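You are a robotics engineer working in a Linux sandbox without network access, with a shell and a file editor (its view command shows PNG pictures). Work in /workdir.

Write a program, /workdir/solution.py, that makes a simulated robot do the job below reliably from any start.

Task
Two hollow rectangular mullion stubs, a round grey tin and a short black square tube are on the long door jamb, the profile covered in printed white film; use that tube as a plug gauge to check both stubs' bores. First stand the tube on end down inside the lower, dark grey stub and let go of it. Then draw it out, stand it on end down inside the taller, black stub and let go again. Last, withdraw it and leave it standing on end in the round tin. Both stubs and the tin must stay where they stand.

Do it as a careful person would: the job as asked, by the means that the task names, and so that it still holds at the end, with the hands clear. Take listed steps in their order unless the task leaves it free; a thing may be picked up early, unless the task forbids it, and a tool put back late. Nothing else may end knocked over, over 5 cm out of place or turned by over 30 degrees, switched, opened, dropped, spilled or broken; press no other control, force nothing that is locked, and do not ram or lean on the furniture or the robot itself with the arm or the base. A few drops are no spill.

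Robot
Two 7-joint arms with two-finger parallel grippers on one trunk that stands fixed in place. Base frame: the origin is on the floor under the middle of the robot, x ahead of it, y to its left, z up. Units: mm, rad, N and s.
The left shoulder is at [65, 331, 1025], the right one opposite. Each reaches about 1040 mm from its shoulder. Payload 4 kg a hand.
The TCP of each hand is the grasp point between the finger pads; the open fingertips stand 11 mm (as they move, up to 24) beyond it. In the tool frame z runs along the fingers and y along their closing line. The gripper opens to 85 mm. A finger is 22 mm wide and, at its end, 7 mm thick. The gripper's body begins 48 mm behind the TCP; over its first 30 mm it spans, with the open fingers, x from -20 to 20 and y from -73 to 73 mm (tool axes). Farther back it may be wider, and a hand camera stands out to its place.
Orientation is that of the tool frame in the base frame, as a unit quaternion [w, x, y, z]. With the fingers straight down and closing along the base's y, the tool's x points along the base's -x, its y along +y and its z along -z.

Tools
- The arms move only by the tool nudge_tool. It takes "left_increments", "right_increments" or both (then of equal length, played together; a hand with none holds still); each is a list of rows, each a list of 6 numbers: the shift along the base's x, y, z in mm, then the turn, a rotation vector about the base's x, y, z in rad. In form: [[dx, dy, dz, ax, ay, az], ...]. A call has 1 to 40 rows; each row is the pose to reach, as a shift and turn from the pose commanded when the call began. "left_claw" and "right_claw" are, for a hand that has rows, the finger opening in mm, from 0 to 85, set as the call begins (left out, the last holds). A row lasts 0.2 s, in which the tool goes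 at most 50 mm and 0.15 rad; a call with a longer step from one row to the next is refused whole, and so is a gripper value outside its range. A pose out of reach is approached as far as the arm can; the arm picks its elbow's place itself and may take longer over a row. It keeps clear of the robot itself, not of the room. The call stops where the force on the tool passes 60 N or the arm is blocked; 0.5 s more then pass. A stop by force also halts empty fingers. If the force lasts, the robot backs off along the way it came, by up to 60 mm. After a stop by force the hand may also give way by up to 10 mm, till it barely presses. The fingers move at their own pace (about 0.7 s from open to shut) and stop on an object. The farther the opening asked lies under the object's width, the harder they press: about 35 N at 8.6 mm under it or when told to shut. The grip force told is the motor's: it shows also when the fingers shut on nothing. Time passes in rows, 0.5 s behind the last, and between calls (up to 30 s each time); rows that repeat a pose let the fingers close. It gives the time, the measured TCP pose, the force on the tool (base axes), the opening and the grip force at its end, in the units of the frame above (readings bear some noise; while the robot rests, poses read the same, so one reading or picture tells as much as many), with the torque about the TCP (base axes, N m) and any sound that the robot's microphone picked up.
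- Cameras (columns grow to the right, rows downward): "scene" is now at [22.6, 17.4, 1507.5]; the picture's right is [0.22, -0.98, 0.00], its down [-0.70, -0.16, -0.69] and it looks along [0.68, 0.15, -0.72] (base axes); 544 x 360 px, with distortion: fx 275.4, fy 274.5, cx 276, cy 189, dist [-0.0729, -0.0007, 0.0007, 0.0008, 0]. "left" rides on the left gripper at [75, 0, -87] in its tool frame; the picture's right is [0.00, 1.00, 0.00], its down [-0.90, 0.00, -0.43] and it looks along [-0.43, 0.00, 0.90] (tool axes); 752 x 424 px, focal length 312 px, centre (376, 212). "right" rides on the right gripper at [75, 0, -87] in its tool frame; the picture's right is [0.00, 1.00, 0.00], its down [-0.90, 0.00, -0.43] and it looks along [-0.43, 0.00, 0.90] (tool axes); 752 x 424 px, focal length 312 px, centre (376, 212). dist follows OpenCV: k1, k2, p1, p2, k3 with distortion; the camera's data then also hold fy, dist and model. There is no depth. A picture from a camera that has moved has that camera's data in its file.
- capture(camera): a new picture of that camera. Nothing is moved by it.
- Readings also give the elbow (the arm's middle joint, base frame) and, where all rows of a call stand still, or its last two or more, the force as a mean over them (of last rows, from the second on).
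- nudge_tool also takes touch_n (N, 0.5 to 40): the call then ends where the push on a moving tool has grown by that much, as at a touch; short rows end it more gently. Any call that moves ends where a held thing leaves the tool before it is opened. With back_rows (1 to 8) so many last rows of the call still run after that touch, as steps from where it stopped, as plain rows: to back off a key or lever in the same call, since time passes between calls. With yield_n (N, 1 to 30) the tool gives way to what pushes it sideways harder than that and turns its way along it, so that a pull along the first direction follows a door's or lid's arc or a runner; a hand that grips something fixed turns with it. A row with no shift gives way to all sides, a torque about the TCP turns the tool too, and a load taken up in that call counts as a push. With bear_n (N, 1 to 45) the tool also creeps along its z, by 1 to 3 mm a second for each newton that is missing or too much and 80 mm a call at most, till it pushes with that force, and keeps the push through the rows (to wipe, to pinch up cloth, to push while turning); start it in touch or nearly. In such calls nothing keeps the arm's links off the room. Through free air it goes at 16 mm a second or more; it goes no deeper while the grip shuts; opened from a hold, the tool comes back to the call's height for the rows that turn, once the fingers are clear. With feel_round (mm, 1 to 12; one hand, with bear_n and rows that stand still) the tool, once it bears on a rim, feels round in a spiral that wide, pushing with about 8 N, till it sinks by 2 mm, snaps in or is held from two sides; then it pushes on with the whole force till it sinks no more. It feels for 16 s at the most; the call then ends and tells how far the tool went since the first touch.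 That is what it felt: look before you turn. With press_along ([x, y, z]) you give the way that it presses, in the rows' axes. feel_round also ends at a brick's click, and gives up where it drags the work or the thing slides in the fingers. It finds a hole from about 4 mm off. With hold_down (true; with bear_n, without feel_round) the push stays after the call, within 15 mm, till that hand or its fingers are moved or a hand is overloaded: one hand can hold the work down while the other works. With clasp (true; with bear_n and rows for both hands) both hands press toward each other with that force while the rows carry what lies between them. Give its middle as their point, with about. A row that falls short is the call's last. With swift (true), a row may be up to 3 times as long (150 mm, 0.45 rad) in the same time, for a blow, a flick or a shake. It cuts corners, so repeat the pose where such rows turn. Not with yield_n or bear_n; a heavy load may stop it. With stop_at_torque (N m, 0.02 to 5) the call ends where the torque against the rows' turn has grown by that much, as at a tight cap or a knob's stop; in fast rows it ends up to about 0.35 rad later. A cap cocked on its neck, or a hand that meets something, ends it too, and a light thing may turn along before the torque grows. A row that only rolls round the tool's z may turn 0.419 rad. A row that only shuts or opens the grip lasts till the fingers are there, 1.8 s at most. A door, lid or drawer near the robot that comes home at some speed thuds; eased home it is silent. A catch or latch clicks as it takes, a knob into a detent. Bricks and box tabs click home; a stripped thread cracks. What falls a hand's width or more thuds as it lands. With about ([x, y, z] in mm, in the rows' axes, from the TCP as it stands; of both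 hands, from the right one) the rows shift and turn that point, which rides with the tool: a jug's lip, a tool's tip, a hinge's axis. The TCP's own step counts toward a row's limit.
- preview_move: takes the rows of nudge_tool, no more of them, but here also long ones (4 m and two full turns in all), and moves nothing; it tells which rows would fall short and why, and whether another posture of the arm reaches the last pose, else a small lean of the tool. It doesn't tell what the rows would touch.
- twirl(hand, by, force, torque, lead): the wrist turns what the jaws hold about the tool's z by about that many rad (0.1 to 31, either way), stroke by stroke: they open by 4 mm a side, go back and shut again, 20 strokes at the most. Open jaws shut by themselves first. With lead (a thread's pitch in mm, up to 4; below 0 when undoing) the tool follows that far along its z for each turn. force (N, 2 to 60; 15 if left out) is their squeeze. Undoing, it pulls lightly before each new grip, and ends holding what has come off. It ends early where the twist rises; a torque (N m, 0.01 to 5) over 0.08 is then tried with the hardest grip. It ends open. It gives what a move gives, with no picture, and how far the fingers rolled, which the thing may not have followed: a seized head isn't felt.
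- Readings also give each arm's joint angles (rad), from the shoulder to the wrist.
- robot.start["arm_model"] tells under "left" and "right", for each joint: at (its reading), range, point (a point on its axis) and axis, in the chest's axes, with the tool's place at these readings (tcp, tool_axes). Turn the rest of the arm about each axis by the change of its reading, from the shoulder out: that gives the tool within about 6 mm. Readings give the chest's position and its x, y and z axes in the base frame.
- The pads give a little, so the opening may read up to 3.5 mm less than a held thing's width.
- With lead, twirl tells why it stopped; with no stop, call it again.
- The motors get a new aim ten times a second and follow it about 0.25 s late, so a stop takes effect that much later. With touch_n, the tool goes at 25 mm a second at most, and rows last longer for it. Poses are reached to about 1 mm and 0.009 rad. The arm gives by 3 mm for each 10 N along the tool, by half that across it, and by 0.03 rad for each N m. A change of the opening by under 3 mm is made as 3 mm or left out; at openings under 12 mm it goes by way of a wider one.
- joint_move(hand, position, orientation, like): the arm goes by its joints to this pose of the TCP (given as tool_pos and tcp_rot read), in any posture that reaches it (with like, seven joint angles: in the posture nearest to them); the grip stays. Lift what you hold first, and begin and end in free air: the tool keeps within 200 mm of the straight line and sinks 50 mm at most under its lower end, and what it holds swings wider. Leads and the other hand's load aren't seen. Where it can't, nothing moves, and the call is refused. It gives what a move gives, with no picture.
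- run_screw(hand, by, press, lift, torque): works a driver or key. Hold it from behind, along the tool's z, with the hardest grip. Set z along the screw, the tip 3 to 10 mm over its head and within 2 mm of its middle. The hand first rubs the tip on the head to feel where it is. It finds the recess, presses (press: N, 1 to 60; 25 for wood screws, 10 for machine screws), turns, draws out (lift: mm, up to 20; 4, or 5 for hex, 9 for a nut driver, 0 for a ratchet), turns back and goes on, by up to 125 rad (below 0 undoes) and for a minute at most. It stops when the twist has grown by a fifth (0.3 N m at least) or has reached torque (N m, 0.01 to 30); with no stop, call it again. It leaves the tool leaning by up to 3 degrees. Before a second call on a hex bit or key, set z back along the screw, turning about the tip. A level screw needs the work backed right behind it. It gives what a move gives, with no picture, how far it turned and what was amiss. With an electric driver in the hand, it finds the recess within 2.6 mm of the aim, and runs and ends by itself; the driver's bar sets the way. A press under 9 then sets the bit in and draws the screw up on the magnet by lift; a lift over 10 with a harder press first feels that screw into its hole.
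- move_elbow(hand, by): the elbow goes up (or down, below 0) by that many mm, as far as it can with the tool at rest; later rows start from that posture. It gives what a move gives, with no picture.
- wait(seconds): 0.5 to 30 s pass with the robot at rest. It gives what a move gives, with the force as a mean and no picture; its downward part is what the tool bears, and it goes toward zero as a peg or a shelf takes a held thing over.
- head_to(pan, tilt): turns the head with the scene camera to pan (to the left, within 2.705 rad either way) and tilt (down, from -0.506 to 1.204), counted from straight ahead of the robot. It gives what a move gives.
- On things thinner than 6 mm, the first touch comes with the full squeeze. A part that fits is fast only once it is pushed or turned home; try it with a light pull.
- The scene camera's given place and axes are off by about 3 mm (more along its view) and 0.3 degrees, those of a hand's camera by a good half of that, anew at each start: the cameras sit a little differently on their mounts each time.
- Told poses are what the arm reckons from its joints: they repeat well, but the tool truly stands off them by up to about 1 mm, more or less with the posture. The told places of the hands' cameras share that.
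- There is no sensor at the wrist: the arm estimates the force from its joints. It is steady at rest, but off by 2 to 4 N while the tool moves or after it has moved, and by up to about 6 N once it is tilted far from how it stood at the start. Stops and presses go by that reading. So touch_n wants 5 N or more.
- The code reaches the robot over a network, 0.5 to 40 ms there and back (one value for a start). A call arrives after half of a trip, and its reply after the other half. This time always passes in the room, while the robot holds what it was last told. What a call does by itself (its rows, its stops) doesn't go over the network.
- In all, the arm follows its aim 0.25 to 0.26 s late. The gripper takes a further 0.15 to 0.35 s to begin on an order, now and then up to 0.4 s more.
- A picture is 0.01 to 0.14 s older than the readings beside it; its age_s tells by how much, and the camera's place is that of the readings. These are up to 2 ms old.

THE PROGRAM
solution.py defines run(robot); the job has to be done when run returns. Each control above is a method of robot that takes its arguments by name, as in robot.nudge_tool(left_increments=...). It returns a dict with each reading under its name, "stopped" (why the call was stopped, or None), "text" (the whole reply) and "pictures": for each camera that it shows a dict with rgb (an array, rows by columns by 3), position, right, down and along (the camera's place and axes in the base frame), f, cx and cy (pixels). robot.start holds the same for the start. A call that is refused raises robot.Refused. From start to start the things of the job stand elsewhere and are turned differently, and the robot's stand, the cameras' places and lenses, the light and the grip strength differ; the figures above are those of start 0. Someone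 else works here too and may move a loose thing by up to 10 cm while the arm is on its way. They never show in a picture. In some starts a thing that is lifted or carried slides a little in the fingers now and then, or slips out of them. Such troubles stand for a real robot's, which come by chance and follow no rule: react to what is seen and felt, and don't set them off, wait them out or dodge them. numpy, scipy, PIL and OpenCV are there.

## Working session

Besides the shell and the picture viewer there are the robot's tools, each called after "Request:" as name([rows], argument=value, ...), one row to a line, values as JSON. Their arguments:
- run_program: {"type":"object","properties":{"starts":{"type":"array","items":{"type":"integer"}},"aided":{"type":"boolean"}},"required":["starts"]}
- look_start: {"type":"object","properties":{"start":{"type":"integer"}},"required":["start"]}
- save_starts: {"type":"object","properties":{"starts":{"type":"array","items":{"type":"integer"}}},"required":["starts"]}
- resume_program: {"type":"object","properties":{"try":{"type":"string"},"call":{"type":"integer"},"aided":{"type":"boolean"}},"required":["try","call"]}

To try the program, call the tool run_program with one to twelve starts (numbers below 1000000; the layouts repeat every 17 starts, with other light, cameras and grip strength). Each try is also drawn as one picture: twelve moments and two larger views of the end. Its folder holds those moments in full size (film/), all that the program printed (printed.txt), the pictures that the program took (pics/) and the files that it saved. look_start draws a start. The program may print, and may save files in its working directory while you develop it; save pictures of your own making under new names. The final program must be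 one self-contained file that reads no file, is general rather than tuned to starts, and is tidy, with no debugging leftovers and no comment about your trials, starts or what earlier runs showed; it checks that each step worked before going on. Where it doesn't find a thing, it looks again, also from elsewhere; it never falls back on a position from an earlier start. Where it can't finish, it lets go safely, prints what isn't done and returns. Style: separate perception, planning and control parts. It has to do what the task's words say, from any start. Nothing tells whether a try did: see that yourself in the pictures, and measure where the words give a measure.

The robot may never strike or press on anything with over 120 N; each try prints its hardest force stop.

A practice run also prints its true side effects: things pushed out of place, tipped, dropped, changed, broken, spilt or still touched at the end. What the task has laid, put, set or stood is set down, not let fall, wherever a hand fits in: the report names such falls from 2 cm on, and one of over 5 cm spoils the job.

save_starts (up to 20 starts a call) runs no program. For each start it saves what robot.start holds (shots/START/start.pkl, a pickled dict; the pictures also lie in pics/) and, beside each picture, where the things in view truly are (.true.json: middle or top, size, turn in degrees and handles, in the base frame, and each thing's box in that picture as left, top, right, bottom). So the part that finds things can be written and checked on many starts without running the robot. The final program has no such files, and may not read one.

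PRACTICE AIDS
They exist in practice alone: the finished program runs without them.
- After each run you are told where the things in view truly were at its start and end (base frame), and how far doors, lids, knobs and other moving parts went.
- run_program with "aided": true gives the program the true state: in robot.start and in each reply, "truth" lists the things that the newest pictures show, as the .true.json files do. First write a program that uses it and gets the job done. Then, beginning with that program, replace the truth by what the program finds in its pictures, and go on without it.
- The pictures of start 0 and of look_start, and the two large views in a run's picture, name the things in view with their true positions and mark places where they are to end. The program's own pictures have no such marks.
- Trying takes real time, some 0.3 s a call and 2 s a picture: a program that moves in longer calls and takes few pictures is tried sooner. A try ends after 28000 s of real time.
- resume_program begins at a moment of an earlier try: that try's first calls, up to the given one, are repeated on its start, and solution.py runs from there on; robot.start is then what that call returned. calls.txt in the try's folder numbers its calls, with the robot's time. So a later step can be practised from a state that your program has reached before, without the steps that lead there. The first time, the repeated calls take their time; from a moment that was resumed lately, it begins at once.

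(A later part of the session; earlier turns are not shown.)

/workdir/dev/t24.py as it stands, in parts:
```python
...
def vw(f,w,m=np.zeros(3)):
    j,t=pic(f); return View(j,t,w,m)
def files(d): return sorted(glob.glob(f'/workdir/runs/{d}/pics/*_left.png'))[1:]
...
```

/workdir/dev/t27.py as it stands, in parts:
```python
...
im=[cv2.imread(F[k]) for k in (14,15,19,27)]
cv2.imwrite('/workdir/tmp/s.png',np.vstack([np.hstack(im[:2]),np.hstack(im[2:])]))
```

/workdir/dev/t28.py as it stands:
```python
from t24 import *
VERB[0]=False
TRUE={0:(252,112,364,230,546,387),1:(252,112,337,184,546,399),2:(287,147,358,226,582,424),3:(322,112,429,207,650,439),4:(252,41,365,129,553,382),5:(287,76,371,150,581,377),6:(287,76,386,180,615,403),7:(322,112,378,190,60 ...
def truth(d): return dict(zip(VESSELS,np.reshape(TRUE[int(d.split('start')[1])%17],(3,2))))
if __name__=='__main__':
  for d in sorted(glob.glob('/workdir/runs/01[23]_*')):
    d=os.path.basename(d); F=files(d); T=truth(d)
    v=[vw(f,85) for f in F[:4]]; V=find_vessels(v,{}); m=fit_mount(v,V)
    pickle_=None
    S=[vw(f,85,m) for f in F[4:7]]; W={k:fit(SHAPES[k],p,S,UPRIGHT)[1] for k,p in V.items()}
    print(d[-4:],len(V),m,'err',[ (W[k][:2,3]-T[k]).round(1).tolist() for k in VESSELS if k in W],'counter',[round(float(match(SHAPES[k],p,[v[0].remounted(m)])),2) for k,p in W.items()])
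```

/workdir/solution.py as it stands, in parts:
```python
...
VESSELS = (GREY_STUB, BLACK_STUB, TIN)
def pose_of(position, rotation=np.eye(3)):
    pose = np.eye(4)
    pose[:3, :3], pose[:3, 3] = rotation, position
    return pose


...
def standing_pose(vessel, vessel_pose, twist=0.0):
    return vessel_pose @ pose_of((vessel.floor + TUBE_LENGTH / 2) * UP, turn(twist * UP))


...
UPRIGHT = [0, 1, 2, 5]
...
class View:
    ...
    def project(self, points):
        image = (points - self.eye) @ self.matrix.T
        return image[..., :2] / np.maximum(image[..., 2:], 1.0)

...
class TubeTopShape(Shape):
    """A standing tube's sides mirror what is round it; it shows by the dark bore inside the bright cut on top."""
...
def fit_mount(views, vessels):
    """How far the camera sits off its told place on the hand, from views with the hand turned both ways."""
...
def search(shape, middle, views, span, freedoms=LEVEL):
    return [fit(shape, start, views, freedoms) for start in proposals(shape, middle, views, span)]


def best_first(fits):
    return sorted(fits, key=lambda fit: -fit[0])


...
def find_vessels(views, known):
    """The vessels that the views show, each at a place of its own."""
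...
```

```bash
cd /workdir/dev; md5sum ../solution.py ../runs/014_start1062/solution.py; cat > t30.py <<'E'
from t28 import *
cols=[]
for d in sorted(glob.glob('/workdir/runs/014_*')):
    d=os.path.basename(d); F=files(d); T=truth(d); col=[]; out=[]
    v=[vw(f,85) for f in F[:4]]; m=fit_mount(v,find_vessels(v[1:],{}))
    for ve,tri in zip(VESSELS,(F[-15:-12],F[-9:-6],F[-3:])):
        vs=[vw(f,58,m) for f in tri]; c3=np.array([*T[ve],1050.])
        q,p=best_first(search(TubeTopShape(),standing_pose(ve,pose_of([*T[ve],975])),vs,40.,UPRIGHT))[0]
        out.append(f'{ve.name} match {q:.2f} off {np.linalg.norm(p[:2,3]-T[ve]):.1f}')
        k=int(np.argmin([abs(np.linalg.norm((x.eye-c3)[:2])-130) for x in vs])); c=vs[k].project(c3); S=0.62
        im=cv2.warpAffine(cv2.imread(tri[k]),np.array([[S,0,75-S*c[0]],[0,S,75-S*c[1]]]),(150,150),flags=cv2.INTER_AREA)
        cv2.putText(im,d[-4:]+' '+ve.name[:5],(2,12),0,.42,(0,140,255),1); col.append(im)
    print(d[-4:],' | '.join(out)); cols.append(np.vstack(col))
cv2.imwrite('/workdir/tmp/s.png',np.hstack(cols))
E
python t30.py
```

```text
16cacd3f96710fe564b34c966dfe7e75  ../solution.py
16cacd3f96710fe564b34c966dfe7e75  ../runs/014_start1062/solution.py
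1049 grey stub match 0.62 off 4.3 | black stub match 0.65 off 1.9 | tin match 0.65 off 3.4
1050 grey stub match 0.64 off 2.2 | black stub match 0.64 off 3.2 | tin match 0.65 off 2.4
1051 grey stub match 0.62 off 2.0 | black stub match 0.63 off 3.7 | tin match 0.63 off 4.6
1052 grey stub match 0.64 off 0.5 | black stub match 0.65 off 2.4 | tin match 0.65 off 1.0
1053 grey stub match 0.61 off 3.9 | black stub match 0.64 off 3.8 | tin match 0.65 off 3.7
1054 grey stub match 0.62 off 1.7 | black stub match 0.65 off 0.7 | tin match 0.65 off 2.1
1055 grey stub match 0.62 off 1.4 | black stub match 0.65 off 1.6 | tin match 0.65 off 2.0
1056 grey stub match 0.61 off 1.5 | black stub match 0.64 off 0.9 | tin match 0.64 off 1.8
1057 grey stub match 0.62 off 1.2 | black stub match 0.62 off 2.0 | tin match 0.62 off 1.7
1062 grey stub match 0.61 off 2.4 | black stub match 0.62 off 3.1 | tin match 0.64 off 0.8
```

View /workdir/tmp/s.png

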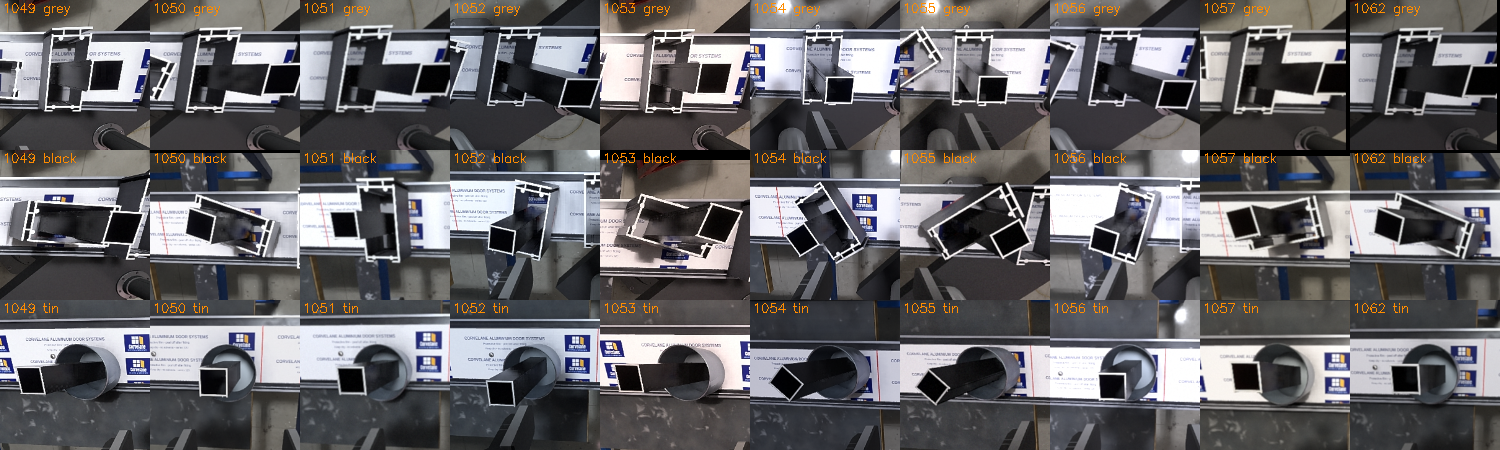

